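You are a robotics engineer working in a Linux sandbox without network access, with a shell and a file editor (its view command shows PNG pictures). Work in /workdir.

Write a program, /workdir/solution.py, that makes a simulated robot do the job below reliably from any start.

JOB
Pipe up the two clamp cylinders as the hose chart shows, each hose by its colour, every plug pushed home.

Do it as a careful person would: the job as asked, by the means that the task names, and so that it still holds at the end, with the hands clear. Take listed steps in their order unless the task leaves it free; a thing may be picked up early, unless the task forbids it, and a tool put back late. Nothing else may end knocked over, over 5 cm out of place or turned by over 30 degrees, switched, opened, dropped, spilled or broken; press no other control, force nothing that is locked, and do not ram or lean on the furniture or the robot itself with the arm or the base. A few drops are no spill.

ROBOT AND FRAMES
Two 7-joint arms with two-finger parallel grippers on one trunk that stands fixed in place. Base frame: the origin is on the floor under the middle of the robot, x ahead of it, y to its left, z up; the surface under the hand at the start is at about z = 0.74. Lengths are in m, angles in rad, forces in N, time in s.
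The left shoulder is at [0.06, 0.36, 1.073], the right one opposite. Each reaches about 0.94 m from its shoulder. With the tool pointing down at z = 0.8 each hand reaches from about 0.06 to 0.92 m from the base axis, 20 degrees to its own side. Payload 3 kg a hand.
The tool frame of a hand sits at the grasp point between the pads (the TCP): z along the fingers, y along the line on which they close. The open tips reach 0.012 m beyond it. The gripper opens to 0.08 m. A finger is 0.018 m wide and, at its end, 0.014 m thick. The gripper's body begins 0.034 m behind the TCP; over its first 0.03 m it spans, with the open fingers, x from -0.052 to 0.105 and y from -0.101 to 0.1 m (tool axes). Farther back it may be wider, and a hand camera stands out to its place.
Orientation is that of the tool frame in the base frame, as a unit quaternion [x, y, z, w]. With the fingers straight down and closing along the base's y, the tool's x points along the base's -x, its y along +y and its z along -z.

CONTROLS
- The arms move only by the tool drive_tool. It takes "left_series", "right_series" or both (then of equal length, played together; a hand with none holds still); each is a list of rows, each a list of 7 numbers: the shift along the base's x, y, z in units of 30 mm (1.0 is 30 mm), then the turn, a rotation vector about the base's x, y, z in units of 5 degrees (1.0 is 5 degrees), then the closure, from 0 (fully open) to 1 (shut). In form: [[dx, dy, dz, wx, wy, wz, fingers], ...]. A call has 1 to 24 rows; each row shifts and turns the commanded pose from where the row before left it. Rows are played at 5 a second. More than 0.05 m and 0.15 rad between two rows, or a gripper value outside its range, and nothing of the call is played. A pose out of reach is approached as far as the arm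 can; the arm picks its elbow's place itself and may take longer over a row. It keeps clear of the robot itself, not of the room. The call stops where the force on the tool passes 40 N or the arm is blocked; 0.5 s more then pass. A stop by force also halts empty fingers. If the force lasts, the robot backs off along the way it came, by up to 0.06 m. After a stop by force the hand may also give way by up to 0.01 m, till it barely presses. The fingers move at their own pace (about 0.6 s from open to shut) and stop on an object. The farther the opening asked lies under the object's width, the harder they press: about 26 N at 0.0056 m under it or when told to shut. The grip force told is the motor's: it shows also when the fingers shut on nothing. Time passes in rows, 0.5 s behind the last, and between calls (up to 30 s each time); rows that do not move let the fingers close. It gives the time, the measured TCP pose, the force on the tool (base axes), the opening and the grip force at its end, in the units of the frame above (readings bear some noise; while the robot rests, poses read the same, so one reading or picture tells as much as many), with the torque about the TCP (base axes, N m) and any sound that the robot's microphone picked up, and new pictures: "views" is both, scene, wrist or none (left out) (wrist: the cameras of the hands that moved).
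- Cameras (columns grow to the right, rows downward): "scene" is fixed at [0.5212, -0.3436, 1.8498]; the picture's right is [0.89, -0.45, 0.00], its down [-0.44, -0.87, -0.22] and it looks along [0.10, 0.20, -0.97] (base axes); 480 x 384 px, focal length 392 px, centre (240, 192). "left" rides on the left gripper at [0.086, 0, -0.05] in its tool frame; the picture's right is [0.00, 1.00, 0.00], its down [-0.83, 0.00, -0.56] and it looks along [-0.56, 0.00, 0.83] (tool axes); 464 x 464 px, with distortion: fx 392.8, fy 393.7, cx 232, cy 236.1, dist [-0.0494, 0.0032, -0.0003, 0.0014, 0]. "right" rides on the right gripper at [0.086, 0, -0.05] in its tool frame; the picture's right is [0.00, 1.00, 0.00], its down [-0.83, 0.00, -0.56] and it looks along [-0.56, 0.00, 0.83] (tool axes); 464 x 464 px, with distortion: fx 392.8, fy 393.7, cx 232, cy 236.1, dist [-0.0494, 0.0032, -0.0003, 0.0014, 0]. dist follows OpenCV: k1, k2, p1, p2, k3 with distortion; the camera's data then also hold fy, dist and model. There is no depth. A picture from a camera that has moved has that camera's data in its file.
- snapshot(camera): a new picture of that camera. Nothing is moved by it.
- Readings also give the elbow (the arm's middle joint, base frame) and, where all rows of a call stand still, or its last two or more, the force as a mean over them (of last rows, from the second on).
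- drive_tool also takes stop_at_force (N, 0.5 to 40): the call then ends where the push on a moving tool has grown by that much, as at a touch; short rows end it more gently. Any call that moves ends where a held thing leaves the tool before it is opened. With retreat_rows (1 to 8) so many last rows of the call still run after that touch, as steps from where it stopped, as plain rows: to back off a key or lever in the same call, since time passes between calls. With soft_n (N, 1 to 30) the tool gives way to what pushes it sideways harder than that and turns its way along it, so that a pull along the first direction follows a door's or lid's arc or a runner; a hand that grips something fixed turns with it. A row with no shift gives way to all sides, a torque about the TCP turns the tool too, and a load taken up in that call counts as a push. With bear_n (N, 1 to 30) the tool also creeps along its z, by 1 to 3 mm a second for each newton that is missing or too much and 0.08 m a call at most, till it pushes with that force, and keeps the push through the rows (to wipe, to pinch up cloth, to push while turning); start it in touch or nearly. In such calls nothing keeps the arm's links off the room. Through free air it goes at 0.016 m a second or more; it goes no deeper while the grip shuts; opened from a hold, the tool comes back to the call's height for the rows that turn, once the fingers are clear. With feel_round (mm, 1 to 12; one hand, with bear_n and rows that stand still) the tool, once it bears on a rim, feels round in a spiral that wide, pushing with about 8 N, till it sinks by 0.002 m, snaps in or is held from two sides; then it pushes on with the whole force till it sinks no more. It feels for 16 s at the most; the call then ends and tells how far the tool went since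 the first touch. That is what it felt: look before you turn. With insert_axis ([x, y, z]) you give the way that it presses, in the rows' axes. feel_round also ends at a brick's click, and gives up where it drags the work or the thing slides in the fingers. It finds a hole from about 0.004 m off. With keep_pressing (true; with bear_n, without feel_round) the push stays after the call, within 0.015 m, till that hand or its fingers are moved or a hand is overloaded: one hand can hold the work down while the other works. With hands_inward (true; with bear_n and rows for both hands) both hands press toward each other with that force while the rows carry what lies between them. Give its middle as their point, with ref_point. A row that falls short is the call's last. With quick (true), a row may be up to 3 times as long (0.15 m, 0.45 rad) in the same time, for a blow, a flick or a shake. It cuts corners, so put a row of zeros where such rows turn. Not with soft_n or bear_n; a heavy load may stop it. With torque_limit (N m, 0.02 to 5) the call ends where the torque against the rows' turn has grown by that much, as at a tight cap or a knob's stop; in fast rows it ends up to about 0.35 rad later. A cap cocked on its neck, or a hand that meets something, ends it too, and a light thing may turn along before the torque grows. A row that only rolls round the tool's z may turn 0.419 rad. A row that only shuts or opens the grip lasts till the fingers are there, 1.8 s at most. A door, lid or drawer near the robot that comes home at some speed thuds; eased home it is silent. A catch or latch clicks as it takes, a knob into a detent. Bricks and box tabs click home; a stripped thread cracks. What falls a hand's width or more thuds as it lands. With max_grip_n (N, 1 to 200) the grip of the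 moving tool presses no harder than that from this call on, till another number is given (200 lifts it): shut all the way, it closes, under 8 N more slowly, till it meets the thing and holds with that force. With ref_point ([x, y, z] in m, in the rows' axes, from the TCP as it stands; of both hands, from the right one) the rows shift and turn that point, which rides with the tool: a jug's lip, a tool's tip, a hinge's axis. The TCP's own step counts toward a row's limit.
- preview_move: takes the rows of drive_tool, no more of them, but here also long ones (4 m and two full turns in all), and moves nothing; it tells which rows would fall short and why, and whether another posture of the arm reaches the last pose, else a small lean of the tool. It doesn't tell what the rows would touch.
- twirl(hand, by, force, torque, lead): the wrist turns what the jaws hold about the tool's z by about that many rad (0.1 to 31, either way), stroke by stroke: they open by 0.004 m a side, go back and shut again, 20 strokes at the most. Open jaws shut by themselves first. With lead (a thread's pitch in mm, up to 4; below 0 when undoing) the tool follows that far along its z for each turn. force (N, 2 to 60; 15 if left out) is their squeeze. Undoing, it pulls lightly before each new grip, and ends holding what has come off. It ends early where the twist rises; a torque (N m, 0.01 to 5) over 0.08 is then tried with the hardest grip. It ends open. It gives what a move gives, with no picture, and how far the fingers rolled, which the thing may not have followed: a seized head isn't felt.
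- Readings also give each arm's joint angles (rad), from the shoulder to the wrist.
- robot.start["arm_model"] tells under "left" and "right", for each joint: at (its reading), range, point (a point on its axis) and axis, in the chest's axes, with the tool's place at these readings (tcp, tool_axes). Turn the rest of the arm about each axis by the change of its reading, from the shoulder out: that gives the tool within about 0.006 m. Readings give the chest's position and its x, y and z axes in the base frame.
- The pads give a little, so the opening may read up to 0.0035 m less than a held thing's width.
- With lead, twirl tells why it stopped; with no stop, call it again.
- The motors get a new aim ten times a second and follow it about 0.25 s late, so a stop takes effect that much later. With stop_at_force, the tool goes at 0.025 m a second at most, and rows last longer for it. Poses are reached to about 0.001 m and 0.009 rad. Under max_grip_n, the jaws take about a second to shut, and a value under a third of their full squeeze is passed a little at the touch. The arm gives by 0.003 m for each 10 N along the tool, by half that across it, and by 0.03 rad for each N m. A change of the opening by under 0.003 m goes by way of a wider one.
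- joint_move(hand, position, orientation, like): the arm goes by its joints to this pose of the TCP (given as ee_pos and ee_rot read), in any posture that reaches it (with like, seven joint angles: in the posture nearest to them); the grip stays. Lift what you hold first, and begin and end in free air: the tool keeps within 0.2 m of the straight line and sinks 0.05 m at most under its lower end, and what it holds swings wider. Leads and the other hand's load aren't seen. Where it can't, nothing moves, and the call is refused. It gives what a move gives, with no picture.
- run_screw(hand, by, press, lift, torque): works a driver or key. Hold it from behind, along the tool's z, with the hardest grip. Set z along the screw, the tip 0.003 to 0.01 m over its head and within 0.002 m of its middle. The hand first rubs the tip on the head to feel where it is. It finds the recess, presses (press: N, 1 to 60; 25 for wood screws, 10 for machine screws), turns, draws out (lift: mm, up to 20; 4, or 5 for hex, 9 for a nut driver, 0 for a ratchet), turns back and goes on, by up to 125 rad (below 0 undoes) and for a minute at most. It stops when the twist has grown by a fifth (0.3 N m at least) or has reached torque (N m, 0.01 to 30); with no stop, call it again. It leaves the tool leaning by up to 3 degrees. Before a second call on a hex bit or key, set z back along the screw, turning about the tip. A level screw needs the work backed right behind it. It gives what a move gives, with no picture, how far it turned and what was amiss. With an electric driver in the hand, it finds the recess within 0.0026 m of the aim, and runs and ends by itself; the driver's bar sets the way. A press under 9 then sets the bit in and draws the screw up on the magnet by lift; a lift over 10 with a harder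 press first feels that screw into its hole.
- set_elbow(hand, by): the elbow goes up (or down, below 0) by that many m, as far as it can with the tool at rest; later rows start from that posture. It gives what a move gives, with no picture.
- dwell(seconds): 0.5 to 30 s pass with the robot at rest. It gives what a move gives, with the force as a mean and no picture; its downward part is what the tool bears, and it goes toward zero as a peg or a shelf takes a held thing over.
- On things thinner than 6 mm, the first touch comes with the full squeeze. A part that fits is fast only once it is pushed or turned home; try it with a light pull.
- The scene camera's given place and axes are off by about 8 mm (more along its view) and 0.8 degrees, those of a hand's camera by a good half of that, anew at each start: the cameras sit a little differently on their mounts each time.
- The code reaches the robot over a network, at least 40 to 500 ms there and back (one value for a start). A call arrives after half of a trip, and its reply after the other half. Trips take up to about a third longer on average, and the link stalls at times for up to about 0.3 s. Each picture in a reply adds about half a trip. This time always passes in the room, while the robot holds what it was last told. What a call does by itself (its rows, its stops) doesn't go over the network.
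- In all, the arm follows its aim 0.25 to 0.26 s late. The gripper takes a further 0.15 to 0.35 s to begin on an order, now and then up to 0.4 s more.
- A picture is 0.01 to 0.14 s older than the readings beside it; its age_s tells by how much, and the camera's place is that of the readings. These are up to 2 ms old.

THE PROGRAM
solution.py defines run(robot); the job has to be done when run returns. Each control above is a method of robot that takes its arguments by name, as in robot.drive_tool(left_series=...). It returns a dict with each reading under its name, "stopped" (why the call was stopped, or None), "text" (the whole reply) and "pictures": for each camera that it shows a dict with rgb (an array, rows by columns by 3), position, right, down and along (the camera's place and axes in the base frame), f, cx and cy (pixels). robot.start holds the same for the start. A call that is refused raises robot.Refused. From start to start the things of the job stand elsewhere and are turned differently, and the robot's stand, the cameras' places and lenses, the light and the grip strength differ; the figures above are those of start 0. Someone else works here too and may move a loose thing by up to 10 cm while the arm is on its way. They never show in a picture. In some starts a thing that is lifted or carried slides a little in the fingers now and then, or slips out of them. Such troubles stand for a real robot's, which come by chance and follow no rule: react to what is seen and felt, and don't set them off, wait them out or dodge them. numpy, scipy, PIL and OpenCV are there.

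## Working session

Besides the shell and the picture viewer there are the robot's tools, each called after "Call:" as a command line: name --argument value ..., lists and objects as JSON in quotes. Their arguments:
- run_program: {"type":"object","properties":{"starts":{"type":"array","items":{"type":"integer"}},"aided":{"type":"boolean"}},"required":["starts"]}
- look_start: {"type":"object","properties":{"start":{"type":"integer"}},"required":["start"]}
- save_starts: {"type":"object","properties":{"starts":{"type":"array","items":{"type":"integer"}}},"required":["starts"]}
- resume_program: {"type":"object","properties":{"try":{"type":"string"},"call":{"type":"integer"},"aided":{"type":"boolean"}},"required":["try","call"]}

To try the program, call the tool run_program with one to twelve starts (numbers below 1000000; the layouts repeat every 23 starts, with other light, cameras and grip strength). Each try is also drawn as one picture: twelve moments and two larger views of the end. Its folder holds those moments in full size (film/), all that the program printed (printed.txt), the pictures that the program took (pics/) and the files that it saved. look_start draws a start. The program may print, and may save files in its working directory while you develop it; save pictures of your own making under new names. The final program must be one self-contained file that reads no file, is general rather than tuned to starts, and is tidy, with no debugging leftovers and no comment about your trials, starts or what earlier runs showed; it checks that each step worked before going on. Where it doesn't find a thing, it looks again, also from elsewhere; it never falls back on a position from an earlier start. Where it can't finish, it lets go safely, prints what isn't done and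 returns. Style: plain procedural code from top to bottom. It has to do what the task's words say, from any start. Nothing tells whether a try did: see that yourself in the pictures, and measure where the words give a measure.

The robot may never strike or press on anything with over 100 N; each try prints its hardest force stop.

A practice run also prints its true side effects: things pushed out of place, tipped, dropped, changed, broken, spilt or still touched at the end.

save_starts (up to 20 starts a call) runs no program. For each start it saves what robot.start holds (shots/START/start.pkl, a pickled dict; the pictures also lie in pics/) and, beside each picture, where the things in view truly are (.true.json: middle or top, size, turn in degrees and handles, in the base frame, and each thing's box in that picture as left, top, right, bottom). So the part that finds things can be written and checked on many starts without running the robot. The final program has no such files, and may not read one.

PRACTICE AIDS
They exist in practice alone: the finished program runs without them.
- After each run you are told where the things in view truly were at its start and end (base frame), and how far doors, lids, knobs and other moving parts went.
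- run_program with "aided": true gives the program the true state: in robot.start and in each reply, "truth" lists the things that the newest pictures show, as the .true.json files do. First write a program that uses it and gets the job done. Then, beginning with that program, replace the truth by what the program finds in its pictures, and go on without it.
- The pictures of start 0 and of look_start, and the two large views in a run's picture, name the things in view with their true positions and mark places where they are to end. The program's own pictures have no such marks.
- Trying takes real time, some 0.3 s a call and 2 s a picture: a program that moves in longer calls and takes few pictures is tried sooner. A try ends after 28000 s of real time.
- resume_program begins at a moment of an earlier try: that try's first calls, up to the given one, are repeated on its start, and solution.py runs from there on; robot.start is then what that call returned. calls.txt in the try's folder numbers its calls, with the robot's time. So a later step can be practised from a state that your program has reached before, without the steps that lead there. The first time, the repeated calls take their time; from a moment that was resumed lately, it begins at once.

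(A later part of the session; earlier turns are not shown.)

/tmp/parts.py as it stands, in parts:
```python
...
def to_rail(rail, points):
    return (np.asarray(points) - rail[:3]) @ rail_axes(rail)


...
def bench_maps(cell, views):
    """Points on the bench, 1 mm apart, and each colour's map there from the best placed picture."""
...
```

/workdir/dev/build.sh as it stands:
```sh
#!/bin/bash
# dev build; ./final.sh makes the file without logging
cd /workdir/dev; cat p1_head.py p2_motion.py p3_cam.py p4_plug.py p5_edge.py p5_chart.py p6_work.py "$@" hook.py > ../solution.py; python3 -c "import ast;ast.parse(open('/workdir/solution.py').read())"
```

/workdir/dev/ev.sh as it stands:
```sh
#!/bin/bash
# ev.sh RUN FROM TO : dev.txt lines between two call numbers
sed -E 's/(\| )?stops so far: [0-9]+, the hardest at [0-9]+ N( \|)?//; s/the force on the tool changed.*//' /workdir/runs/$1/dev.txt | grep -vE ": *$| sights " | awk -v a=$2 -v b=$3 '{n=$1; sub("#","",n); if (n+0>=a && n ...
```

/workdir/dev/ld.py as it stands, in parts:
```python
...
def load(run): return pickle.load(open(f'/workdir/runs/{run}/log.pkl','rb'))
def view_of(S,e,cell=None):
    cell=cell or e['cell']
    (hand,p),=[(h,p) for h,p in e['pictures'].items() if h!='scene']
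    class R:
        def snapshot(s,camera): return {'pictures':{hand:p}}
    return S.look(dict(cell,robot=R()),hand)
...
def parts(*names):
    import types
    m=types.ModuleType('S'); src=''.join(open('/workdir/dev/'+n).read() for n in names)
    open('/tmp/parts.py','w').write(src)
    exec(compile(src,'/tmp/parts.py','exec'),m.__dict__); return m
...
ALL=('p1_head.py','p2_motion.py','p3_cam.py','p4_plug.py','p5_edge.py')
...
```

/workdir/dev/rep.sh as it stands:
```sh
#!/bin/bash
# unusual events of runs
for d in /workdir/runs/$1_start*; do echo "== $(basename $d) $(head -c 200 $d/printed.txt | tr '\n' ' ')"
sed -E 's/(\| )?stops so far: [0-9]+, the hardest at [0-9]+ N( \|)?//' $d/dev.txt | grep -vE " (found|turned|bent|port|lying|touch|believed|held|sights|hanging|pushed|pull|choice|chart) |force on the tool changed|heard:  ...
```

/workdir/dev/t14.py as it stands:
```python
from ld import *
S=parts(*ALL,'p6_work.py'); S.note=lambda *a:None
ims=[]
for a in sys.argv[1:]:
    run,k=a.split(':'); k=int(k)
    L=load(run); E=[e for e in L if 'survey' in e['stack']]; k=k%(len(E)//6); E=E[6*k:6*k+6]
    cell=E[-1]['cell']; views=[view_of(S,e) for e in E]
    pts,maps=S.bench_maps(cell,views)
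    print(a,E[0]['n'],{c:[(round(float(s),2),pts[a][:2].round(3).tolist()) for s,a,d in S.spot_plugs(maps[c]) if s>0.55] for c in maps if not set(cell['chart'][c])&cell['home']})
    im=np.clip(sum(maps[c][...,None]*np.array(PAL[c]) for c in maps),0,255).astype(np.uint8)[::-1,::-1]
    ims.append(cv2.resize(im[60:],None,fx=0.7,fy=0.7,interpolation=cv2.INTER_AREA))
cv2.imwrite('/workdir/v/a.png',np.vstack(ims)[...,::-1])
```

View /workdir/v/a.png

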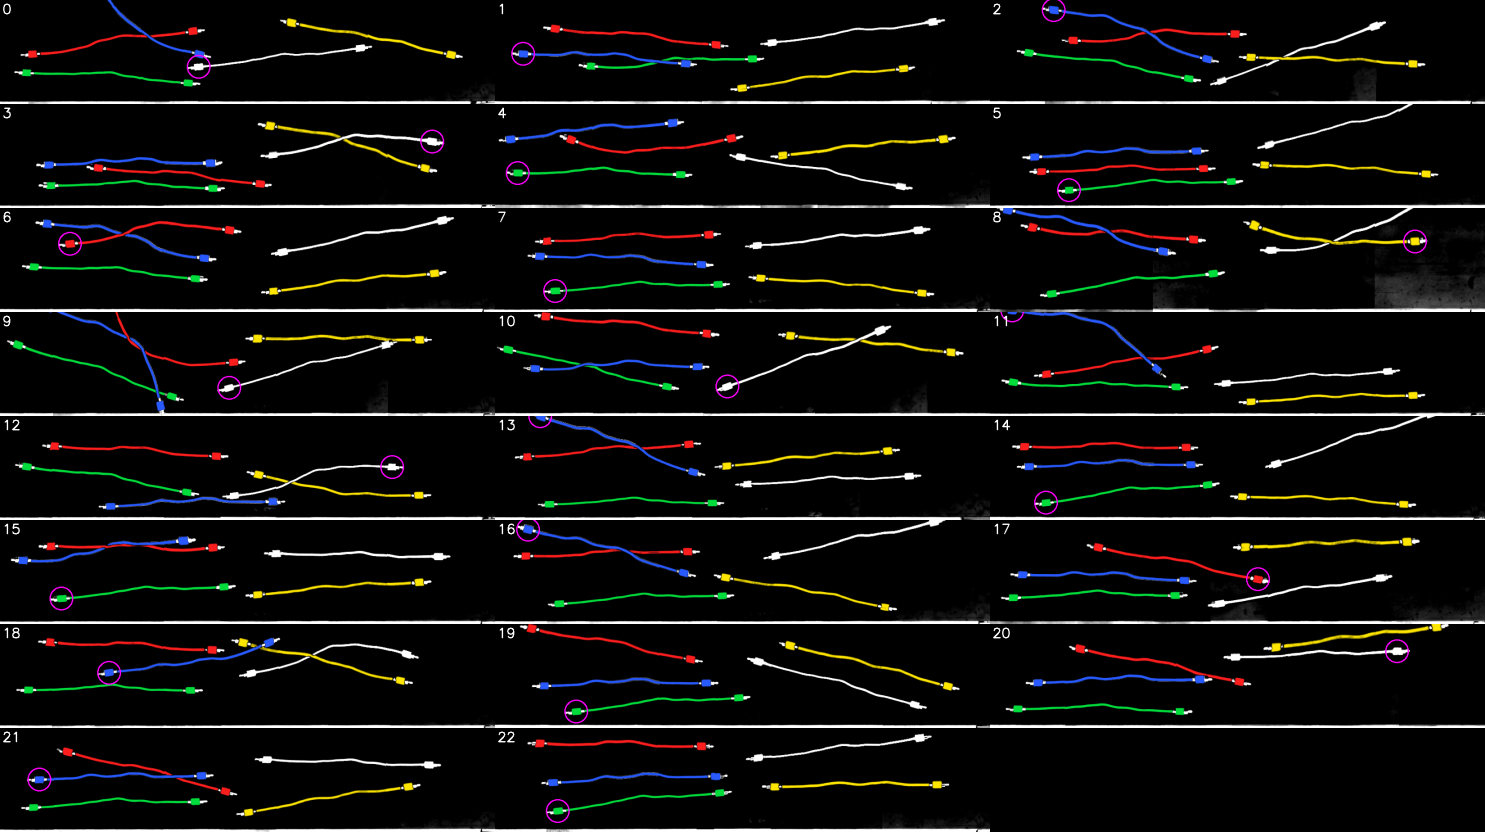

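```bash
cd /workdir/dev; ./build.sh; python3 lint.py | grep -v "unused local" | head; python3 -c "print([9200+k for k in (2,18,0,9,10,8,11,13,12,6,17,15)], 9200%23)"
```

```text
unused globals ['TAG']
long [(1127, 142), (1177, 157), (1178, 124), (1184, 204), (1185, 145), (1225, 121)]
[9202, 9218, 9200, 9209, 9210, 9208, 9211, 9213, 9212, 9206, 9217, 9215] 0
```

Call:
run_program --starts '[9202,9218,9200,9209,9210,9208,9211,9213,9212,9206,9217,9215]'

```text
start 9202: the program ran to its end; ended at 1107 s after 633 calls; force stops 0; side effects: none; picture: runs/028_start9202/film.png
truly, at the start (base frame, m): blue hose middle [0.709, 0.173, 0.744]; blue plug middle [0.753, 0.351, 0.747], turned -8.0 degrees; blue plug middle [0.642, 0.002, 0.747], turned 166.0 degrees; yellow hose middle [0.643, -0.271, 0.744]; yellow plug middle [0.647, -0.085, 0.747], turned -2.0 degrees; yellow plug middle [0.633, -0.455, 0.747], turned 178.0 degrees; green hose middle [0.634, 0.225, 0.743]; green plug middle [0.658, 0.408, 0.747], turned -9.0 degrees; green plug middle [0.599, 0.043, 0.747], turned 171.0 degrees; white hose middle [0.658, -0.194, 0.743]; white plug middle [0.594, -0.02, 0.747], turned 20.0 degrees; white plug middle [0.719, -0.369, 0.747], turned -160.0 degrees; red hose middle [0.698, 0.125, 0.743]; red plug middle [0.685, 0.309, 0.747], turned -1.0 degrees; red plug middle [0.699, -0.06, 0.747], turned 178.0 degrees
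truly, at the end (base frame, m): blue hose middle [0.658, 0.093, 0.762]; blue plug middle [0.752, 0.118, 0.785], turned -90.0 degrees; blue plug middle [0.752, 0.04, 0.785], turned -90.0 degrees; yellow hose middle [0.661, 0.082, 0.765]; yellow plug middle [0.752, 0.162, 0.785], turned -90.0 degrees; yellow plug middle [0.752, 0.005, 0.785], turned -90.0 degrees; green hose middle [0.66, -0.095, 0.761]; green plug middle [0.752, -0.03, 0.785], turned -90.0 degrees; green plug middle [0.752, -0.158, 0.785], turned -90.0 degrees; white hose middle [0.659, -0.138, 0.764]; white plug middle [0.752, -0.065, 0.784], turned -97.0 degrees; white plug middle [0.752, -0.202, 0.786], turned -93.0 degrees; red hose middle [0.667, -0.202, 0.77]; red plug middle [0.752, -0.1, 0.785], turned -90.0 degrees; red plug middle [0.752, -0.305, 0.785], turned -90.0 degrees
All five hoses are fitted as the chart shows.
real s 1933 pics 187

start 9218: the program ran to its end; ended at 687 s after 411 calls; force stops 0; side effects: none; picture: runs/028_start9218/film.png
truly, at the start (base frame, m): blue hose middle [0.693, 0.068, 0.744]; blue plug middle [0.666, 0.252, 0.747], turned 8.0 degrees; blue plug middle [0.735, -0.112, 0.747], turned -157.0 degrees; yellow hose middle [0.694, -0.227, 0.744]; yellow plug middle [0.735, -0.046, 0.747], turned -12.0 degrees; yellow plug middle [0.648, -0.406, 0.747], turned 168.0 degrees; green hose middle [0.633, 0.246, 0.743]; green plug middle [0.628, 0.431, 0.747], turned 0.0 degrees; green plug middle [0.627, 0.061, 0.747], turned 180.0 degrees; white hose middle [0.71, -0.241, 0.743]; white plug middle [0.664, -0.064, 0.747], turned 12.0 degrees; white plug middle [0.707, -0.42, 0.747], turned 162.0 degrees; red hose middle [0.73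, 0.198, 0.743]; red plug middle [0.735, 0.383, 0.747], turned -3.0 degrees; red plug middle [0.717, 0.013, 0.747], turned 178.0 degrees
truly, at the end (base frame, m): blue hose middle [0.657, 0.082, 0.762]; blue plug middle [0.752, 0.118, 0.785], turned -90.0 degrees; blue plug middle [0.752, 0.04, 0.786], turned -90.0 degrees; yellow hose middle [0.66, 0.083, 0.768]; yellow plug middle [0.752, 0.162, 0.786], turned -89.0 degrees; yellow plug middle [0.752, 0.005, 0.785], turned -90.0 degrees; green hose middle [0.66, -0.093, 0.761]; green plug middle [0.752, -0.03, 0.785], turned -90.0 degrees; green plug middle [0.752, -0.158, 0.786], turned -90.0 degrees; white hose middle [0.66, -0.135, 0.762]; white plug middle [0.752, -0.065, 0.785], turned -90.0 degrees; white plug middle [0.752, -0.202, 0.785], turned -90.0 degrees; red hose middle [0.668, -0.201, 0.768]; red plug middle [0.752, -0.1, 0.785], turned -90.0 degrees; red plug middle [0.752, -0.305, 0.785], turned -90.0 degrees
All five hoses are fitted as the chart shows.
real s 1367 pics 113

start 9200: the program ran to its end; ended at 758 s after 435 calls; force stops 0; side effects: none; picture: runs/028_start9200/film.png
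truly, at the start (base frame, m): blue hose middle [0.74, 0.148, 0.749]; blue plug middle [0.888, 0.245, 0.747], turned -76.0 degrees; blue plug middle [0.653, -0.008, 0.747], turned 165.0 degrees; yellow hose middle [0.693, -0.386, 0.743]; yellow plug middle [0.726, -0.204, 0.747], turned -11.0 degrees; yellow plug middle [0.652, -0.567, 0.747], turned 169.0 degrees; green hose middle [0.607, 0.201, 0.743]; green plug middle [0.614, 0.386, 0.747], turned -4.0 degrees; green plug middle [0.59, 0.017, 0.747], turned 176.0 degrees; white hose middle [0.649, -0.181, 0.743]; white plug middle [0.626, 0.003, 0.747], turned 7.0 degrees; white plug middle [0.669, -0.365, 0.747], turned -173.0 degrees; red hose middle [0.684, 0.19, 0.743]; red plug middle [0.655, 0.373, 0.747], turned 4.0 degrees; red plug middle [0.706, 0.007, 0.747], turned -173.0 degrees
truly, at the end (base frame, m): blue hose middle [0.656, 0.032, 0.763]; blue plug middle [0.752, 0.068, 0.785], turned -91.0 degrees; blue plug middle [0.752, -0.01, 0.785], turned -91.0 degrees; yellow hose middle [0.66, 0.031, 0.769]; yellow plug middle [0.752, 0.112, 0.785], turned -90.0 degrees; yellow plug middle [0.752, -0.045, 0.784], turned -90.0 degrees; green hose middle [0.66, -0.145, 0.762]; green plug middle [0.752, -0.08, 0.785], turned -90.0 degrees; green plug middle [0.752, -0.208, 0.786], turned -90.0 degrees; white hose middle [0.661, -0.184, 0.762]; white plug middle [0.752, -0.115, 0.786], turned -91.0 degrees; white plug middle [0.752, -0.252, 0.784], turned -92.0 degrees; red hose middle [0.667, -0.253, 0.77]; red plug middle [0.752, -0.15, 0.785], turned -90.0 degrees; red plug middle [0.752, -0.355, 0.785], turned -90.0 degrees
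All five hoses are fitted as the chart shows.
real s 1447 pics 119

start 9209: the program ran to its end; ended at 767 s after 414 calls; force stops 0; side effects: none; picture: runs/028_start9209/film.png
truly, at the start (base frame, m): blue hose middle [0.706, 0.226, 0.745]; blue plug middle [0.787, 0.384, 0.747], turned -22.0 degrees; blue plug middle [0.562, 0.132, 0.748], turned 102.0 degrees; yellow hose middle [0.719, -0.263, 0.743]; yellow plug middle [0.716, -0.078, 0.747], turned 0.0 degrees; yellow plug middle [0.713, -0.448, 0.747], turned 180.0 degrees; green hose middle [0.649, 0.276, 0.743]; green plug middle [0.703, 0.453, 0.747], turned -19.0 degrees; green plug middle [0.585, 0.102, 0.747], turned 162.0 degrees; white hose middle [0.656, -0.193, 0.743]; white plug middle [0.605, -0.015, 0.747], turned 15.0 degrees; white plug middle [0.703, -0.372, 0.747], turned -165.0 degrees; red hose middle [0.7, 0.136, 0.746]; red plug middle [0.827, 0.245, 0.757], turned -76.0 degrees; red plug middle [0.664, -0.034, 0.747], turned -176.0 degrees
truly, at the end (base frame, m): blue hose middle [0.665, 0.064, 0.763]; blue plug middle [0.752, 0.118, 0.785], turned 98.0 degrees; blue plug middle [0.752, 0.04, 0.785], turned -90.0 degrees; yellow hose middle [0.662, 0.084, 0.764]; yellow plug middle [0.752, 0.162, 0.785], turned -88.0 degrees; yellow plug middle [0.752, 0.005, 0.785], turned -90.0 degrees; green hose middle [0.659, -0.095, 0.763]; green plug middle [0.752, -0.03, 0.784], turned -89.0 degrees; green plug middle [0.752, -0.158, 0.786], turned -90.0 degrees; white hose middle [0.661, -0.135, 0.761]; white plug middle [0.752, -0.065, 0.785], turned -90.0 degrees; white plug middle [0.752, -0.202, 0.785], turned -90.0 degrees; red hose middle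 [0.669, -0.203, 0.767]; red plug middle [0.752, -0.1, 0.785], turned -90.0 degrees; red plug middle [0.752, -0.305, 0.785], turned -90.0 degrees
All five hoses are fitted as the chart shows.
real s 1556 pics 111

start 9210: the program ran to its end; ended at 726 s after 393 calls; force stops 0; side effects: none; picture: runs/028_start9210/film.png
truly, at the start (base frame, m): blue hose middle [0.657, 0.32, 0.744]; blue plug middle [0.649, 0.505, 0.747], turned -4.0 degrees; blue plug middle [0.653, 0.135, 0.747], turned -180.0 degrees; yellow hose middle [0.709, -0.246, 0.743]; yellow plug middle [0.723, -0.061, 0.747], turned -6.0 degrees; yellow plug middle [0.686, -0.43, 0.747], turned 174.0 degrees; green hose middle [0.652, 0.383, 0.743]; green plug middle [0.692, 0.564, 0.747], turned -12.0 degrees; green plug middle [0.608, 0.203, 0.747], turned 169.0 degrees; white hose middle [0.673, -0.096, 0.744]; white plug middle [0.608, 0.077, 0.747], turned 20.0 degrees; white plug middle [0.736, -0.27, 0.747], turned -157.0 degrees; red hose middle [0.75, 0.297, 0.743]; red plug middle [0.765, 0.482, 0.747], turned -6.0 degrees; red plug middle [0.727, 0.113, 0.747], turned 174.0 degrees
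truly, at the end (base frame, m): blue hose middle [0.655, 0.183, 0.762]; blue plug middle [0.752, 0.218, 0.784], turned -91.0 degrees; blue plug middle [0.752, 0.14, 0.784], turned -89.0 degrees; yellow hose middle [0.663, 0.184, 0.76]; yellow plug middle [0.752, 0.262, 0.785], turned -88.0 degrees; yellow plug middle [0.752, 0.105, 0.784], turned -92.0 degrees; green hose middle [0.66, 0.007, 0.762]; green plug middle [0.752, 0.07, 0.785], turned -90.0 degrees; green plug middle [0.752, -0.058, 0.785], turned -91.0 degrees; white hose middle [0.661, -0.034, 0.761]; white plug middle [0.752, 0.035, 0.784], turned -89.0 degrees; white plug middle [0.752, -0.102, 0.785], turned -90.0 degrees; red hose middle [0.668, -0.102, 0.767]; red plug middle [0.752, 0.0, 0.785], turned -90.0 degrees; red plug middle [0.752, -0.205, 0.785], turned -90.0 degrees
All five hoses are fitted as the chart shows.
real s 1640 pics 107

start 9208: the program ran to its end; ended at 648 s after 390 calls; force stops 0; side effects: none; picture: runs/028_start9208/film.png
truly, at the start (base frame, m): blue hose middle [0.732, 0.274, 0.744]; blue plug middle [0.772, 0.454, 0.747], turned -12.0 degrees; blue plug middle [0.678, 0.098, 0.747], turned 170.0 degrees; yellow hose middle [0.707, -0.275, 0.745]; yellow plug middle [0.738, -0.094, 0.747], turned -21.0 degrees; yellow plug middle [0.702, -0.46, 0.747], turned -178.0 degrees; green hose middle [0.612, 0.173, 0.743]; green plug middle [0.583, 0.356, 0.747], turned 7.0 degrees; green plug middle [0.63, -0.011, 0.747], turned -173.0 degrees; white hose middle [0.723, -0.311, 0.743]; white plug middle [0.682, -0.132, 0.747], turned 0.0 degrees; white plug middle [0.795, -0.481, 0.747], turned -154.0 degrees; red hose middle [0.719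, 0.216, 0.743]; red plug middle [0.733, 0.4, 0.747], turned -10.0 degrees; red plug middle [0.705, 0.032, 0.747], turned 176.0 degrees
truly, at the end (base frame, m): blue hose middle [0.655, 0.08, 0.765]; blue plug middle [0.752, 0.118, 0.784], turned -90.0 degrees; blue plug middle [0.752, 0.04, 0.785], turned -91.0 degrees; yellow hose middle [0.662, 0.085, 0.762]; yellow plug middle [0.752, 0.162, 0.785], turned -89.0 degrees; yellow plug middle [0.752, 0.005, 0.785], turned -91.0 degrees; green hose middle [0.66, -0.094, 0.76]; green plug middle [0.752, -0.03, 0.784], turned -90.0 degrees; green plug middle [0.752, -0.158, 0.785], turned -90.0 degrees; white hose middle [0.661, -0.135, 0.762]; white plug middle [0.752, -0.065, 0.785], turned -90.0 degrees; white plug middle [0.752, -0.202, 0.785], turned -90.0 degrees; red hose middle [0.668, -0.202, 0.768]; red plug middle [0.752, -0.1, 0.784], turned -90.0 degrees; red plug middle [0.752, -0.305, 0.786], turned -90.0 degrees
All five hoses are fitted as the chart shows.
real s 1417 pics 105

start 9211: the program ran to its end; ended at 701 s after 392 calls; force stops 0; side effects: none; picture: runs/028_start9211/film.png
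truly, at the start (base frame, m): blue hose middle [0.743, 0.266, 0.743]; blue plug middle [0.781, 0.443, 0.747], turned -7.0 degrees; blue plug middle [0.645, 0.115, 0.747], turned 137.0 degrees; yellow hose middle [0.586, -0.27, 0.743]; yellow plug middle [0.575, -0.085, 0.747], turned 2.0 degrees; yellow plug middle [0.589, -0.455, 0.747], turned -178.0 degrees; green hose middle [0.614, 0.257, 0.743]; green plug middle [0.62, 0.442, 0.747], turned -9.0 degrees; green plug middle [0.609, 0.071, 0.747], turned 178.0 degrees; white hose middle [0.632, -0.215, 0.743]; white plug middle [0.616, -0.03, 0.747], turned 4.0 degrees; white plug middle [0.643, -0.4, 0.747], turned -176.0 degrees; red hose middle [0.665, 0.186, 0.743]; red plug middle [0.637, 0.369, 0.747], turned 7.0 degrees; red plug middle [0.694, 0.003, 0.747], turned -168.0 degrees
truly, at the end (base frame, m): blue hose middle [0.657, 0.082, 0.761]; blue plug middle [0.752, 0.118, 0.784], turned -89.0 degrees; blue plug middle [0.752, 0.04, 0.786], turned -89.0 degrees; yellow hose middle [0.66, 0.082, 0.766]; yellow plug middle [0.752, 0.162, 0.785], turned -90.0 degrees; yellow plug middle [0.752, 0.005, 0.785], turned -90.0 degrees; green hose middle [0.661, -0.097, 0.76]; green plug middle [0.752, -0.03, 0.785], turned -90.0 degrees; green plug middle [0.752, -0.158, 0.785], turned -90.0 degrees; white hose middle [0.66, -0.134, 0.762]; white plug middle [0.752, -0.065, 0.785], turned -90.0 degrees; white plug middle [0.752, -0.202, 0.785], turned -91.0 degrees; red hose middle [0.667, -0.201, 0.768]; red plug middle [0.751, -0.1, 0.784], turned -90.0 degrees; red plug middle [0.752, -0.305, 0.785], turned -90.0 degrees
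All five hoses are fitted as the chart shows.
real s 1344 pics 105

start 9213: the program ran to its end; ended at 797 s after 405 calls; force stops 0; side effects: none; picture: runs/028_start9213/film.png
truly, at the start (base frame, m): blue hose middle [0.717, 0.166, 0.744]; blue plug middle [0.775, 0.342, 0.747], turned -19.0 degrees; blue plug middle [0.649, -0.006, 0.747], turned 166.0 degrees; yellow hose middle [0.685, -0.253, 0.743]; yellow plug middle [0.663, -0.069, 0.747], turned 5.0 degrees; yellow plug middle [0.698, -0.438, 0.747], turned -175.0 degrees; green hose middle [0.585, 0.138, 0.743]; green plug middle [0.579, 0.323, 0.747], turned 0.0 degrees; green plug middle [0.581, -0.047, 0.747], turned -180.0 degrees; white hose middle [0.634, -0.3, 0.743]; white plug middle [0.623, -0.115, 0.747], turned 3.0 degrees; white plug middle [0.641, -0.485, 0.747], turned -177.0 degrees; red hose middle [0.702, 0.189, 0.743]; red plug middle [0.684, 0.374, 0.747], turned 4.0 degrees; red plug middle [0.712, 0.004, 0.747], turned -175.0 degrees
truly, at the end (base frame, m): blue hose middle [0.656, 0.032, 0.762]; blue plug middle [0.752, 0.068, 0.785], turned -90.0 degrees; blue plug middle [0.752, -0.01, 0.785], turned -90.0 degrees; yellow hose middle [0.66, 0.033, 0.768]; yellow plug middle [0.752, 0.112, 0.785], turned -90.0 degrees; yellow plug middle [0.752, -0.045, 0.785], turned -90.0 degrees; green hose middle [0.66, -0.144, 0.761]; green plug middle [0.752, -0.08, 0.785], turned -90.0 degrees; green plug middle [0.752, -0.208, 0.785], turned -90.0 degrees; white hose middle [0.661, -0.184, 0.761]; white plug middle [0.752, -0.115, 0.785], turned -91.0 degrees; white plug middle [0.752, -0.252, 0.784], turned -91.0 degrees; red hose middle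 [0.668, -0.25, 0.767]; red plug middle [0.752, -0.15, 0.785], turned -90.0 degrees; red plug middle [0.752, -0.355, 0.785], turned -90.0 degrees
All five hoses are fitted as the chart shows.
real s 1537 pics 111

start 9212: the program ran to its end; ended at 807 s after 408 calls; force stops 0; side effects: none; picture: runs/028_start9212/film.png
truly, at the start (base frame, m): blue hose middle [0.585, 0.064, 0.743]; blue plug middle [0.574, 0.249, 0.747], turned 2.0 degrees; blue plug middle [0.584, -0.122, 0.747], turned -178.0 degrees; yellow hose middle [0.612, -0.262, 0.743]; yellow plug middle [0.645, -0.08, 0.747], turned -13.0 degrees; yellow plug middle [0.598, -0.446, 0.747], turned -179.0 degrees; green hose middle [0.64, 0.251, 0.743]; green plug middle [0.664, 0.435, 0.747], turned -9.0 degrees; green plug middle [0.605, 0.069, 0.747], turned 171.0 degrees; white hose middle [0.641, -0.204, 0.744]; white plug middle [0.597, -0.026, 0.747], turned 6.0 degrees; white plug middle [0.661, -0.386, 0.747], turned 176.0 degrees; red hose middle [0.701, 0.189, 0.743]; red plug middle [0.709, 0.374, 0.747], turned -4.0 degrees; red plug middle [0.686, 0.004, 0.747], turned 176.0 degrees
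truly, at the end (base frame, m): blue hose middle [0.656, 0.081, 0.763]; blue plug middle [0.752, 0.118, 0.784], turned -91.0 degrees; blue plug middle [0.752, 0.04, 0.785], turned -90.0 degrees; yellow hose middle [0.663, 0.083, 0.762]; yellow plug middle [0.752, 0.162, 0.785], turned -90.0 degrees; yellow plug middle [0.752, 0.005, 0.786], turned -89.0 degrees; green hose middle [0.66, -0.094, 0.761]; green plug middle [0.752, -0.03, 0.785], turned -90.0 degrees; green plug middle [0.752, -0.158, 0.785], turned -90.0 degrees; white hose middle [0.662, -0.141, 0.76]; white plug middle [0.752, -0.065, 0.785], turned -90.0 degrees; white plug middle [0.752, -0.202, 0.784], turned -90.0 degrees; red hose middle [0.668, -0.201, 0.769]; red plug middle [0.752, -0.1, 0.785], turned -89.0 degrees; red plug middle [0.752, -0.305, 0.785], turned -90.0 degrees
All five hoses are fitted as the chart shows.
real s 1479 pics 111

start 9206: the program ran to its end; ended at 669 s after 399 calls; force stops 0; side effects: none; picture: runs/028_start9206/film.png
truly, at the start (base frame, m): blue hose middle [0.71, 0.208, 0.743]; blue plug middle [0.74, 0.39, 0.747], turned -5.0 degrees; blue plug middle [0.663, 0.031, 0.747], turned 174.0 degrees; yellow hose middle [0.613, -0.297, 0.743]; yellow plug middle [0.589, -0.113, 0.747], turned 6.0 degrees; yellow plug middle [0.63, -0.481, 0.747], turned -174.0 degrees; green hose middle [0.636, 0.235, 0.743]; green plug middle [0.644, 0.42, 0.747], turned -4.0 degrees; green plug middle [0.618, 0.05, 0.747], turned 176.0 degrees; white hose middle [0.715, -0.316, 0.743]; white plug middle [0.677, -0.134, 0.747], turned 11.0 degrees; white plug middle [0.748, -0.498, 0.747], turned -169.0 degrees; red hose middle [0.726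, 0.157, 0.744]; red plug middle [0.695, 0.338, 0.747], turned 5.0 degrees; red plug middle [0.725, -0.026, 0.747], turned 172.0 degrees
truly, at the end (base frame, m): blue hose middle [0.656, 0.083, 0.762]; blue plug middle [0.752, 0.118, 0.784], turned -90.0 degrees; blue plug middle [0.751, 0.04, 0.786], turned -90.0 degrees; yellow hose middle [0.66, 0.083, 0.766]; yellow plug middle [0.752, 0.162, 0.784], turned -90.0 degrees; yellow plug middle [0.752, 0.005, 0.785], turned -90.0 degrees; green hose middle [0.66, -0.092, 0.761]; green plug middle [0.752, -0.029, 0.785], turned -92.0 degrees; green plug middle [0.752, -0.158, 0.785], turned -91.0 degrees; white hose middle [0.66, -0.135, 0.762]; white plug middle [0.752, -0.065, 0.785], turned -90.0 degrees; white plug middle [0.752, -0.202, 0.784], turned -91.0 degrees; red hose middle [0.671, -0.202, 0.762]; red plug middle [0.752, -0.1, 0.785], turned -90.0 degrees; red plug middle [0.752, -0.305, 0.786], turned -90.0 degrees
All five hoses are fitted as the chart shows.
real s 1558 pics 109

start 9217: the program ran to its end; ended at 709 s after 399 calls; force stops 0; side effects: none; picture: runs/028_start9217/film.png
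truly, at the start (base frame, m): blue hose middle [0.652, 0.237, 0.743]; blue plug middle [0.653, 0.422, 0.747], turned -2.0 degrees; blue plug middle [0.64, 0.052, 0.747], turned 178.0 degrees; yellow hose middle [0.725, -0.257, 0.743]; yellow plug middle [0.714, -0.072, 0.747], turned 2.0 degrees; yellow plug middle [0.728, -0.443, 0.747], turned -178.0 degrees; green hose middle [0.61, 0.258, 0.743]; green plug middle [0.607, 0.072, 0.747], turned -179.0 degrees; white hose middle [0.62, -0.199, 0.743]; white plug middle [0.588, -0.016, 0.747], turned 9.0 degrees; white plug middle [0.647, -0.382, 0.747], turned -171.0 degrees; red hose middle [0.682, 0.071, 0.743]; red plug middle [0.715, 0.253, 0.747], turned -11.0 degrees; red plug middle [0.642, -0.11, 0.747], turned 169.0 degrees
truly, at the end (base frame, m): blue hose middle [0.657, 0.083, 0.761]; blue plug middle [0.752, 0.118, 0.785], turned -90.0 degrees; blue plug middle [0.752, 0.04, 0.785], turned -90.0 degrees; yellow hose middle [0.66, 0.083, 0.767]; yellow plug middle [0.752, 0.162, 0.785], turned -90.0 degrees; yellow plug middle [0.752, 0.005, 0.785], turned -91.0 degrees; green hose middle [0.66, -0.09, 0.761]; green plug middle [0.752, -0.03, 0.785], turned -90.0 degrees; green plug middle [0.752, -0.158, 0.785], turned -90.0 degrees; white hose middle [0.659, -0.133, 0.764]; white plug middle [0.752, -0.065, 0.784], turned -90.0 degrees; white plug middle [0.752, -0.202, 0.785], turned -90.0 degrees; red hose middle [0.671, -0.203, 0.76]; red plug middle [0.752, -0.1, 0.785], turned -89.0 degrees; red plug middle [0.752, -0.305, 0.784], turned -91.0 degrees
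All five hoses are fitted as the chart shows.
real s 1583 pics 106

start 9215: the program ran to its end; ended at 691 s after 391 calls; force stops 0; side effects: none; picture: runs/028_start9215/film.png
truly, at the start (base frame, m): blue hose middle [0.71, 0.261, 0.744]; blue plug middle [0.686, 0.443, 0.747], turned -2.0 degrees; blue plug middle [0.73, 0.077, 0.747], turned -175.0 degrees; yellow hose middle [0.627, -0.262, 0.743]; yellow plug middle [0.609, -0.078, 0.747], turned 4.0 degrees; yellow plug middle [0.636, -0.447, 0.747], turned -176.0 degrees; green hose middle [0.619, 0.172, 0.743]; green plug middle [0.6, 0.357, 0.747], turned 4.0 degrees; green plug middle [0.627, -0.013, 0.747], turned -176.0 degrees; white hose middle [0.7, -0.304, 0.743]; white plug middle [0.701, -0.119, 0.747], turned -1.0 degrees; white plug middle [0.694, -0.489, 0.747], turned 179.0 degrees; red hose middle [0.716, 0.197, 0.744]; red plug middle [0.718, 0.382, 0.747], turned 0.0 degrees; red plug middle [0.714, 0.012, 0.747], turned -176.0 degrees
truly, at the end (base frame, m): blue hose middle [0.656, 0.082, 0.762]; blue plug middle [0.752, 0.118, 0.785], turned -90.0 degrees; blue plug middle [0.752, 0.04, 0.784], turned -90.0 degrees; yellow hose middle [0.662, 0.086, 0.762]; yellow plug middle [0.752, 0.162, 0.785], turned -90.0 degrees; yellow plug middle [0.752, 0.005, 0.785], turned -90.0 degrees; green hose middle [0.66, -0.093, 0.759]; green plug middle [0.752, -0.03, 0.785], turned -90.0 degrees; green plug middle [0.752, -0.158, 0.784], turned -90.0 degrees; white hose middle [0.661, -0.139, 0.762]; white plug middle [0.752, -0.065, 0.785], turned -90.0 degrees; white plug middle [0.752, -0.202, 0.785], turned -90.0 degrees; red hose middle [0.669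, -0.202, 0.767]; red plug middle [0.752, -0.1, 0.785], turned 90.0 degrees; red plug middle [0.752, -0.305, 0.785], turned 91.0 degrees
All five hoses are fitted as the chart shows.
real s 1586 pics 105
```

```bash
cd /workdir/dev; mkdir -p ../backup/028; cp p*.py ../backup/028/; ./rep.sh 028 150 30; grep -h " choice " ../runs/028_start9202/dev.txt | cut -c1-200
```

```text
== 028_start9200 All five hoses are fitted as the chart shows. real s 1447 pics 119 
   #5 t=7.5 drive_tool: left hand out of reach, approached as far as the arm can: row 6 (row 6: the arm is stretched; short by 0.011 m and 0.017 rad)
#61 t=95.9 FAILED white
#62 t=100.8 unwind left [1.203, -0.396, -1.379, 2.267, -0.475, 1.009, 0.106]
#75 t=118.5 NUDGE white [0.6678, -0.3628, 0.7479] [-0.0197, -0.0034, 0.0] 18
== 028_start9202 All five hoses are fitted as the chart shows. real s 1933 pics 187 
   #198 t=324.7 drive_tool: left hand out of reach, approached as far as the arm can: row 5 (row 5: joint 2, 7 at its end (1 is at the shoulder); shor
   #199 t=326.1 drive_tool: left hand out of reach, approached as far as the arm can: row 3 (row 3: joint 7 at its end (1 is at the shoulder); short b
#199 t=326.1 FAILED white
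#209 t=357.7 unwind left [1.347, 0.688, -1.723, 2.238, 0.756, 1.155, -0.777]
#228 t=394.1 FAILED white
#242 t=415.4 NUDGE white [0.7599, 0.6009, 0.748] [-0.0181, 0.0084, 0.0] 18
#265 t=462.2 FAILED white
#267 t=469.7 unwind left [-2.115, 0.248, 1.916, 2.288, -0.295, 0.96, -0.01]
#349 t=613.3 NUDGE white [0.7389, 0.6049, 0.748] [-0.0188, 0.0068, 0.0] 18
#376 t=659.5 FAILED red
#391 t=686.4 FAILED white
#411 t=706.9 NUDGE red [0.6871, 0.3048, 0.748] [-0.02, -0.0, 0.0] 18
#431 t=749.3 FAILED white
#444 t=769.6 NUDGE white [0.7159, 0.6049, 0.748] [0.0181, -0.0084, -0.0] 18
#461 t=800.8 unwind left [0.768, -0.12, -0.988, 2.283, -0.119, 0.929, -0.145]
#463 t=803.5 NUDGE white [0.7379, 0.6009, 0.748] [0.0164, -0.0115, -0.0] 18
#481 t=836.4 NUDGE white [0.7549, 0.5929, 0.748] [0.0153, -0.0128, -0.0] 18
#564 t=981.7 unwind left [0.672, -0.108, -0.904, 2.286, -0.099, 0.925, -0.171]
== 028_start9206 All five hoses are fitted as the chart shows. real s 1558 pics 109 
#275 t=461.7 SWING 0.0424
== 028_start9208 All five hoses are fitted as the chart shows. real s 1417 pics 105 
== 028_start9209 All five hoses are fitted as the chart shows. real s 1556 pics 111 
#108 t=178.0 unwind left [0.867, -0.148, -1.08, 2.29, -0.166, 0.93, -0.112]
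#121 t=194.9 NUDGE red [0.6627, -0.0303, 0.7475] [-0.0199, -0.0018, 0.0] 18
#267 t=508.4 unwind right [1.482, 0.358, -1.78, 2.264, 0.426, 1.0, -0.555]
== 028_start9210 All five hoses are fitted as the chart shows. real s 1640 pics 107 
#114 t=205.0 unwind left [1.101, -0.269, -1.306, 2.281, -0.311, 0.955, -0.01]
== 028_start9211 All five hoses are fitted as the chart shows. real s 1344 pics 105 
== 028_start9212 All five hoses are fitted as the chart shows. real s 1479 pics 111 
#53 t=88.9 NUDGE white [0.6609, -0.3812, 0.7475] [-0.02, 0.0, -0.0] 18
== 028_start9213 All five hoses are fitted as the chart shows. real s 1537 pics 111 
   #5 t=11.0 drive_tool: left hand out of reach, approached as far as the arm can: row 6 (row 6: the arm is stretched; short by 0.011 m and 0.017 rad)
#320 t=619.4 NUDGE yellow [0.6972, -0.4339, 0.7475] [-0.0498, -0.0043, 0.0] 18
== 028_start9215 All five hoses are fitted as the chart shows. real s 1586 pics 105 
== 028_start9217 All five hoses are fitted as the chart shows. real s 1583 pics 106 
#242 t=421.0 MISSED
#244 t=421.9 SLID
#252 t=444.3 unwind left [0.665, -0.113, -0.888, 2.29, -0.115, 0.925, -0.148]
== 028_start9218 All five hoses are fitted as the chart shows. real s 1367 pics 113 
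#59 t=84.4 NUDGE blue [0.666, 0.2474, 0.7473] [-0.0197, -0.0035, 0.0] 18
#410 t=684.4 unwind left [0.567, -0.094, -0.796, 2.285, -0.084, 0.925, -0.175]
#53 t=78.6 choice  {'hand': 'left', 'plug': ([0.7531, 0.3489, 0.748], [0.1727, 0.985, 0.0]), 'push': [-0.0, 0.0, 0.0], 'cost': -3.556, 'inner': False, 'urgency': 0.0, 'colour': 'blue', 'caught': False
#119 t=192.8 choice  {'hand': 'right', 'plug': ([0.6328, -0.4502, 0.748], [-0.0862, -0.9963, 0.0]), 'push': [0.0, -0.0, 0.0], 'cost': -3.424, 'inner': False, 'urgency': 0.0, 'colour': 'yellow', 'caugh
#186 t=303.7 choice  {'hand': 'left', 'plug': ([0.5944, -0.0262, 0.748], [-0.3429, 0.9394, 0.0]), 'push': [-0.0, -0.0, 0.0], 'cost': -0.574, 'inner': True, 'urgency': 14, 'colour': 'white', 'caught': 
#223 t=378.9 choice  {'hand': 'left', 'plug': ([0.7599, 0.6009, 0.748], [0.4218, 0.9067, 0.0]), 'push': [-0.0, 0.0, 0.0], 'cost': -3.484, 'inner': False, 'urgency': 0.0, 'colour': 'white', 'caught': F
#242 t=415.4 choice  {'hand': 'left', 'plug': ([0.7599, 0.6009, 0.748], [0.4218, 0.9067, 0.0]), 'push': [-0.0181, 0.0084, 0.0], 'cost': -1.184, 'inner': False, 'urgency': 2.5, 'colour': 'white', 'caug
#260 t=447.0 choice  {'hand': 'left', 'plug': ([0.7379, 0.6029, 0.748], [0.3411, 0.94, 0.0]), 'push': [-0.0, 0.0, 0.0], 'cost': -3.484, 'inner': False, 'urgency': 0.0, 'colour': 'white', 'caught': Fal
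#280 t=488.9 choice  {'hand': 'left', 'plug': ([0.658, 0.4038, 0.748], [0.1727, 0.985, 0.0]), 'push': [-0.0, 0.0, 0.0], 'cost': 0.384, 'inner': False, 'urgency': 0.0, 'colour': 'green', 'caught': True
#349 t=613.3 choice  {'hand': 'left', 'plug': ([0.7389, 0.6049, 0.748], [0.3411, 0.94, 0.0]), 'push': [-0.0188, 0.0068, 0.0], 'cost': -1.184, 'inner': False, 'urgency': 2.5, 'colour': 'white', 'caught
#367 t=642.9 choice  {'hand': 'left', 'plug': ([0.6881, 0.3048, 0.748], [-0.0009, 1.0, 0.0]), 'push': [-0.0, -0.0, 0.0], 'cost': 4.825, 'inner': False, 'urgency': 0.0, 'colour': 'red', 'caught': True}
#389 t=678.2 choice  {'hand': 'left', 'plug': ([0.7149, 0.6069, 0.748], [0.3411, 0.94, 0.0]), 'push': [-0.0, 0.0, 0.0], 'cost': -3.484, 'inner': False, 'urgency': 0.0, 'colour': 'white', 'caught': Fal
#411 t=706.9 choice  {'hand': 'left', 'plug': ([0.6871, 0.3048, 0.748], [-0.0009, 1.0, 0.0]), 'push': [-0.02, -0.0, 0.0], 'cost': 7.125, 'inner': False, 'urgency': 2.5, 'colour': 'red', 'caught': True
#429 t=742.0 choice  {'hand': 'right', 'plug': ([0.8111, -0.758, 0.748], [0.9963, -0.0862, 0.0]), 'push': [0.0, 0.0, -0.0], 'cost': 2.516, 'inner': False, 'urgency': 0.0, 'colour': 'white', 'caught': 
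#444 t=769.6 choice  {'hand': 'left', 'plug': ([0.7159, 0.6049, 0.748], [0.4218, 0.9067, 0.0]), 'push': [0.0181, -0.0084, -0.0], 'cost': -0.584, 'inner': False, 'urgency': 2.5, 'colour': 'white', 'cau
#463 t=803.5 choice  {'hand': 'left', 'plug': ([0.7379, 0.6009, 0.748], [0.5728, 0.8197, 0.0]), 'push': [0.0164, -0.0115, -0.0], 'cost': -1.184, 'inner': False, 'urgency': 2.5, 'colour': 'white', 'cau
#481 t=836.4 choice  {'hand': 'left', 'plug': ([0.7549, 0.5929, 0.748], [0.6421, 0.7666, 0.0]), 'push': [0.0153, -0.0128, -0.0], 'cost': -1.184, 'inner': False, 'urgency': 2.5, 'colour': 'white', 'cau
#499 t=871.5 choice  {'hand': 'left', 'plug': ([0.7749, 0.5819, 0.748], [0.7064, 0.7078, 0.0]), 'push': [-0.0, 0.0, 0.0], 'cost': -3.484, 'inner': False, 'urgency': 0.0, 'colour': 'white', 'caught': F
#566 t=983.5 choice  {'hand': 'left', 'plug': ([0.6671, 0.3028, 0.748], [-0.1746, 0.9846, 0.0]), 'push': [-0.0, -0.0, 0.0], 'cost': 0.825, 'inner': False, 'urgency': 0.0, 'colour': 'red', 'caught': Tr
```

```bash
cd /workdir/dev; ./ev.sh 028_start9202 186 268 230 | grep -v " choice "; echo; ./ev.sh 028_start9202 367 392 200| grep -v " choice "; echo; ./ev.sh 028_start9200 53 62 200; python3 t14.py 028_start9202:2 028_start9202:3 028_start9202:7 028_start9202:11 >/dev/null
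```

```text
#188 t=312.4 found 1 True
#190 t=313.7 lying left white q=0.43 c=[592.7 -20.9 748. ] a=[-19.  70.   3.]
#190 t=313.7 turned 0.0
#195 t=320.6 touch [0.0005, 0.0004, 0.0007]
   #198 t=324.7 drive_tool: left hand out of reach, approached as far as the arm can: row 5 (row 5: joint 2, 7 at its end (1 is at the shoulder); short by 0.008 m and 0.0 rad)
   #199 t=326.1 drive_tool: left hand out of reach, approached as far as the arm can: row 3 (row 3: joint 7 at its end (1 is at the shoulder); short by 0.019 m and 0.0 rad)
#199 t=326.1 FAILED white
#209 t=357.7 unwind left [1.347, 0.688, -1.723, 2.238, 0.756, 1.155, -0.777]
#225 t=387.2 found 1 True
#228 t=394.1 lying left white q=0.29 c=[758.1 597.7 749.2] a=[-34. -56.  -6.]
#228 t=394.1 turned 0.0
#228 t=394.1 FAILED white
#242 t=415.4 NUDGE white [0.7599, 0.6009, 0.748] [-0.0181, 0.0084, 0.0] 18
#245 t=425.0 touch [-0.0025, -0.0003, 0.0003]
#262 t=455.2 found 1 True
#265 t=462.2 lying left white q=0.31 c=[736.8 600.7 749.2] a=[-29. -61.  -6.]
#265 t=462.2 turned 0.0
#265 t=462.2 FAILED white
#267 t=469.7 unwind left [-2.115, 0.248, 1.916, 2.288, -0.295, 0.96, -0.01]

#369 t=651.8 found 1 True
#371 t=653.2 lying left red q=0.57 c=[687.6 304.1 748.4] a=[-3. 87. -0.]
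#371 t=653.2 turned 0.0
#376 t=659.5 touch [0.0, -0.0003, 0.0026]
#376 t=659.5 FAILED red
#391 t=686.4 found 0 False
#391 t=686.4 FAILED white

#53 t=78.7 choice  {'hand': 'left', 'plug': ([0.6253, -0.0007, 0.7479], [-0.0856, 0.9963, 0.0]), 'push': [-0.0, -0.0, 0.0], 'cost': -8.2781, 'inner': True, 'urgency': 14, 'colour': 'white', 'caught': 
#55 t=89.5 found 1 True
#57 t=90.8 lying left white q=0.52 c=[626.4  -0.9 747.9] a=[-7. 83.  2.]
#57 t=90.8 turned 0.0
#61 t=95.9 touch [-0.0006, 0.0004, 0.0132]
#61 t=95.9 FAILED white
#62 t=100.8 unwind left [1.203, -0.396, -1.379, 2.267, -0.475, 1.009, 0.106]
```

View /workdir/v/a.png

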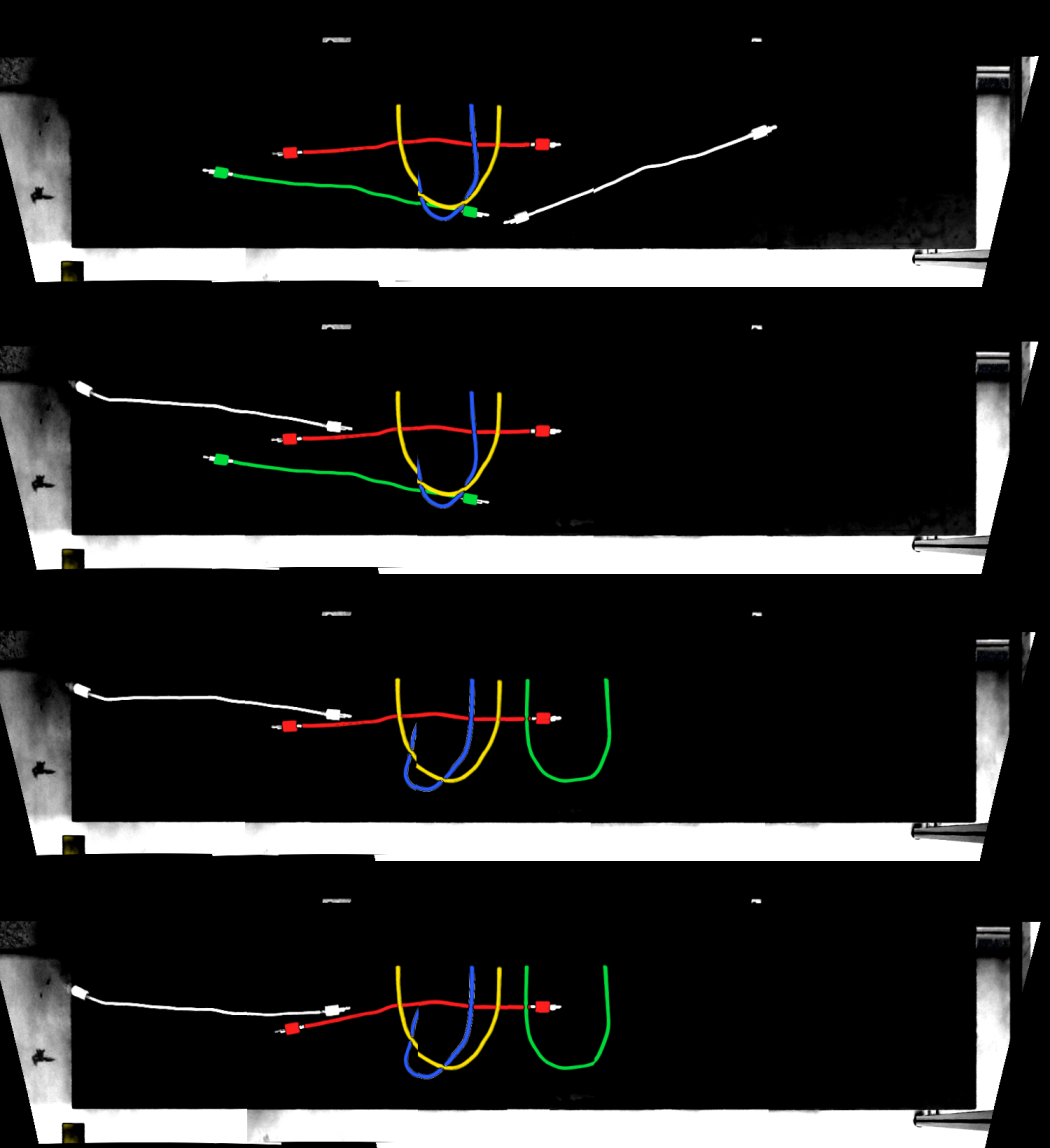

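```bash
cd /workdir/dev; cat > t19.py <<'EOF'
from ld import *
S=parts(*ALL,'p6_work.py'); S.note=lambda *a:None
for run in ['028_start9200','028_start9210','028_start9213','028_start9218','017_start2304','017_start2305','021_start2342','021_start2343','021_start2345','017_start2301']:
    L=load(run); E=[e for e in L if 'survey' in e['stack']]
    cell=E[0]['cell']; views=[view_of(S,e) for e in E[:6]]
    pts,maps=S.bench_maps(cell,views); R=S.to_rail(cell['rail'],pts); w=maps['white']
    row=w[80:200].mean(0); col=w[:,400:1100].mean(1)
    ys=R[0,:,1]; xs=R[:,0,0]
    print(run,cell['rail'].round(3),'left',ys[(row>0.4)&(ys>0.55)][:1].round(3),'right',ys[(row>0.4)&(ys<-0.55)][-1:].round(3),'front',xs[(col>0.5)&(xs<-0.15)][-1:].round(3))
EOF
python3 t19.py
```

```text
028_start9200 [ 0.765 -0.08   0.785 -0.002] left [0.649] right [] front [-0.216]
028_start9210 [0.765 0.07  0.785 0.002] left [] right [-0.648] front [-0.216]
028_start9213 [ 0.765 -0.08   0.784 -0.   ] left [] right [] front [-0.216]
028_start9218 [ 0.765 -0.03   0.784 -0.001] left [0.649] right [-0.646] front [-0.216]
017_start2304 [0.765 0.069 0.785 0.002] left [] right [-0.648] front [-0.216]
017_start2305 [ 0.765  0.02   0.785 -0.002] left [0.646] right [-0.647] front [-0.216]
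021_start2342 [ 0.765 -0.03   0.785  0.001] left [0.648] right [-0.646] front [-0.216]
021_start2343 [0.765 0.02  0.785 0.002] left [0.646] right [-0.646] front [-0.216]
021_start2345 [ 0.765 -0.03   0.785 -0.001] left [0.648] right [-0.646] front [-0.215]
017_start2301 [ 0.765  0.07   0.785 -0.002] left [0.644] right [-0.649] front [-0.216]
```

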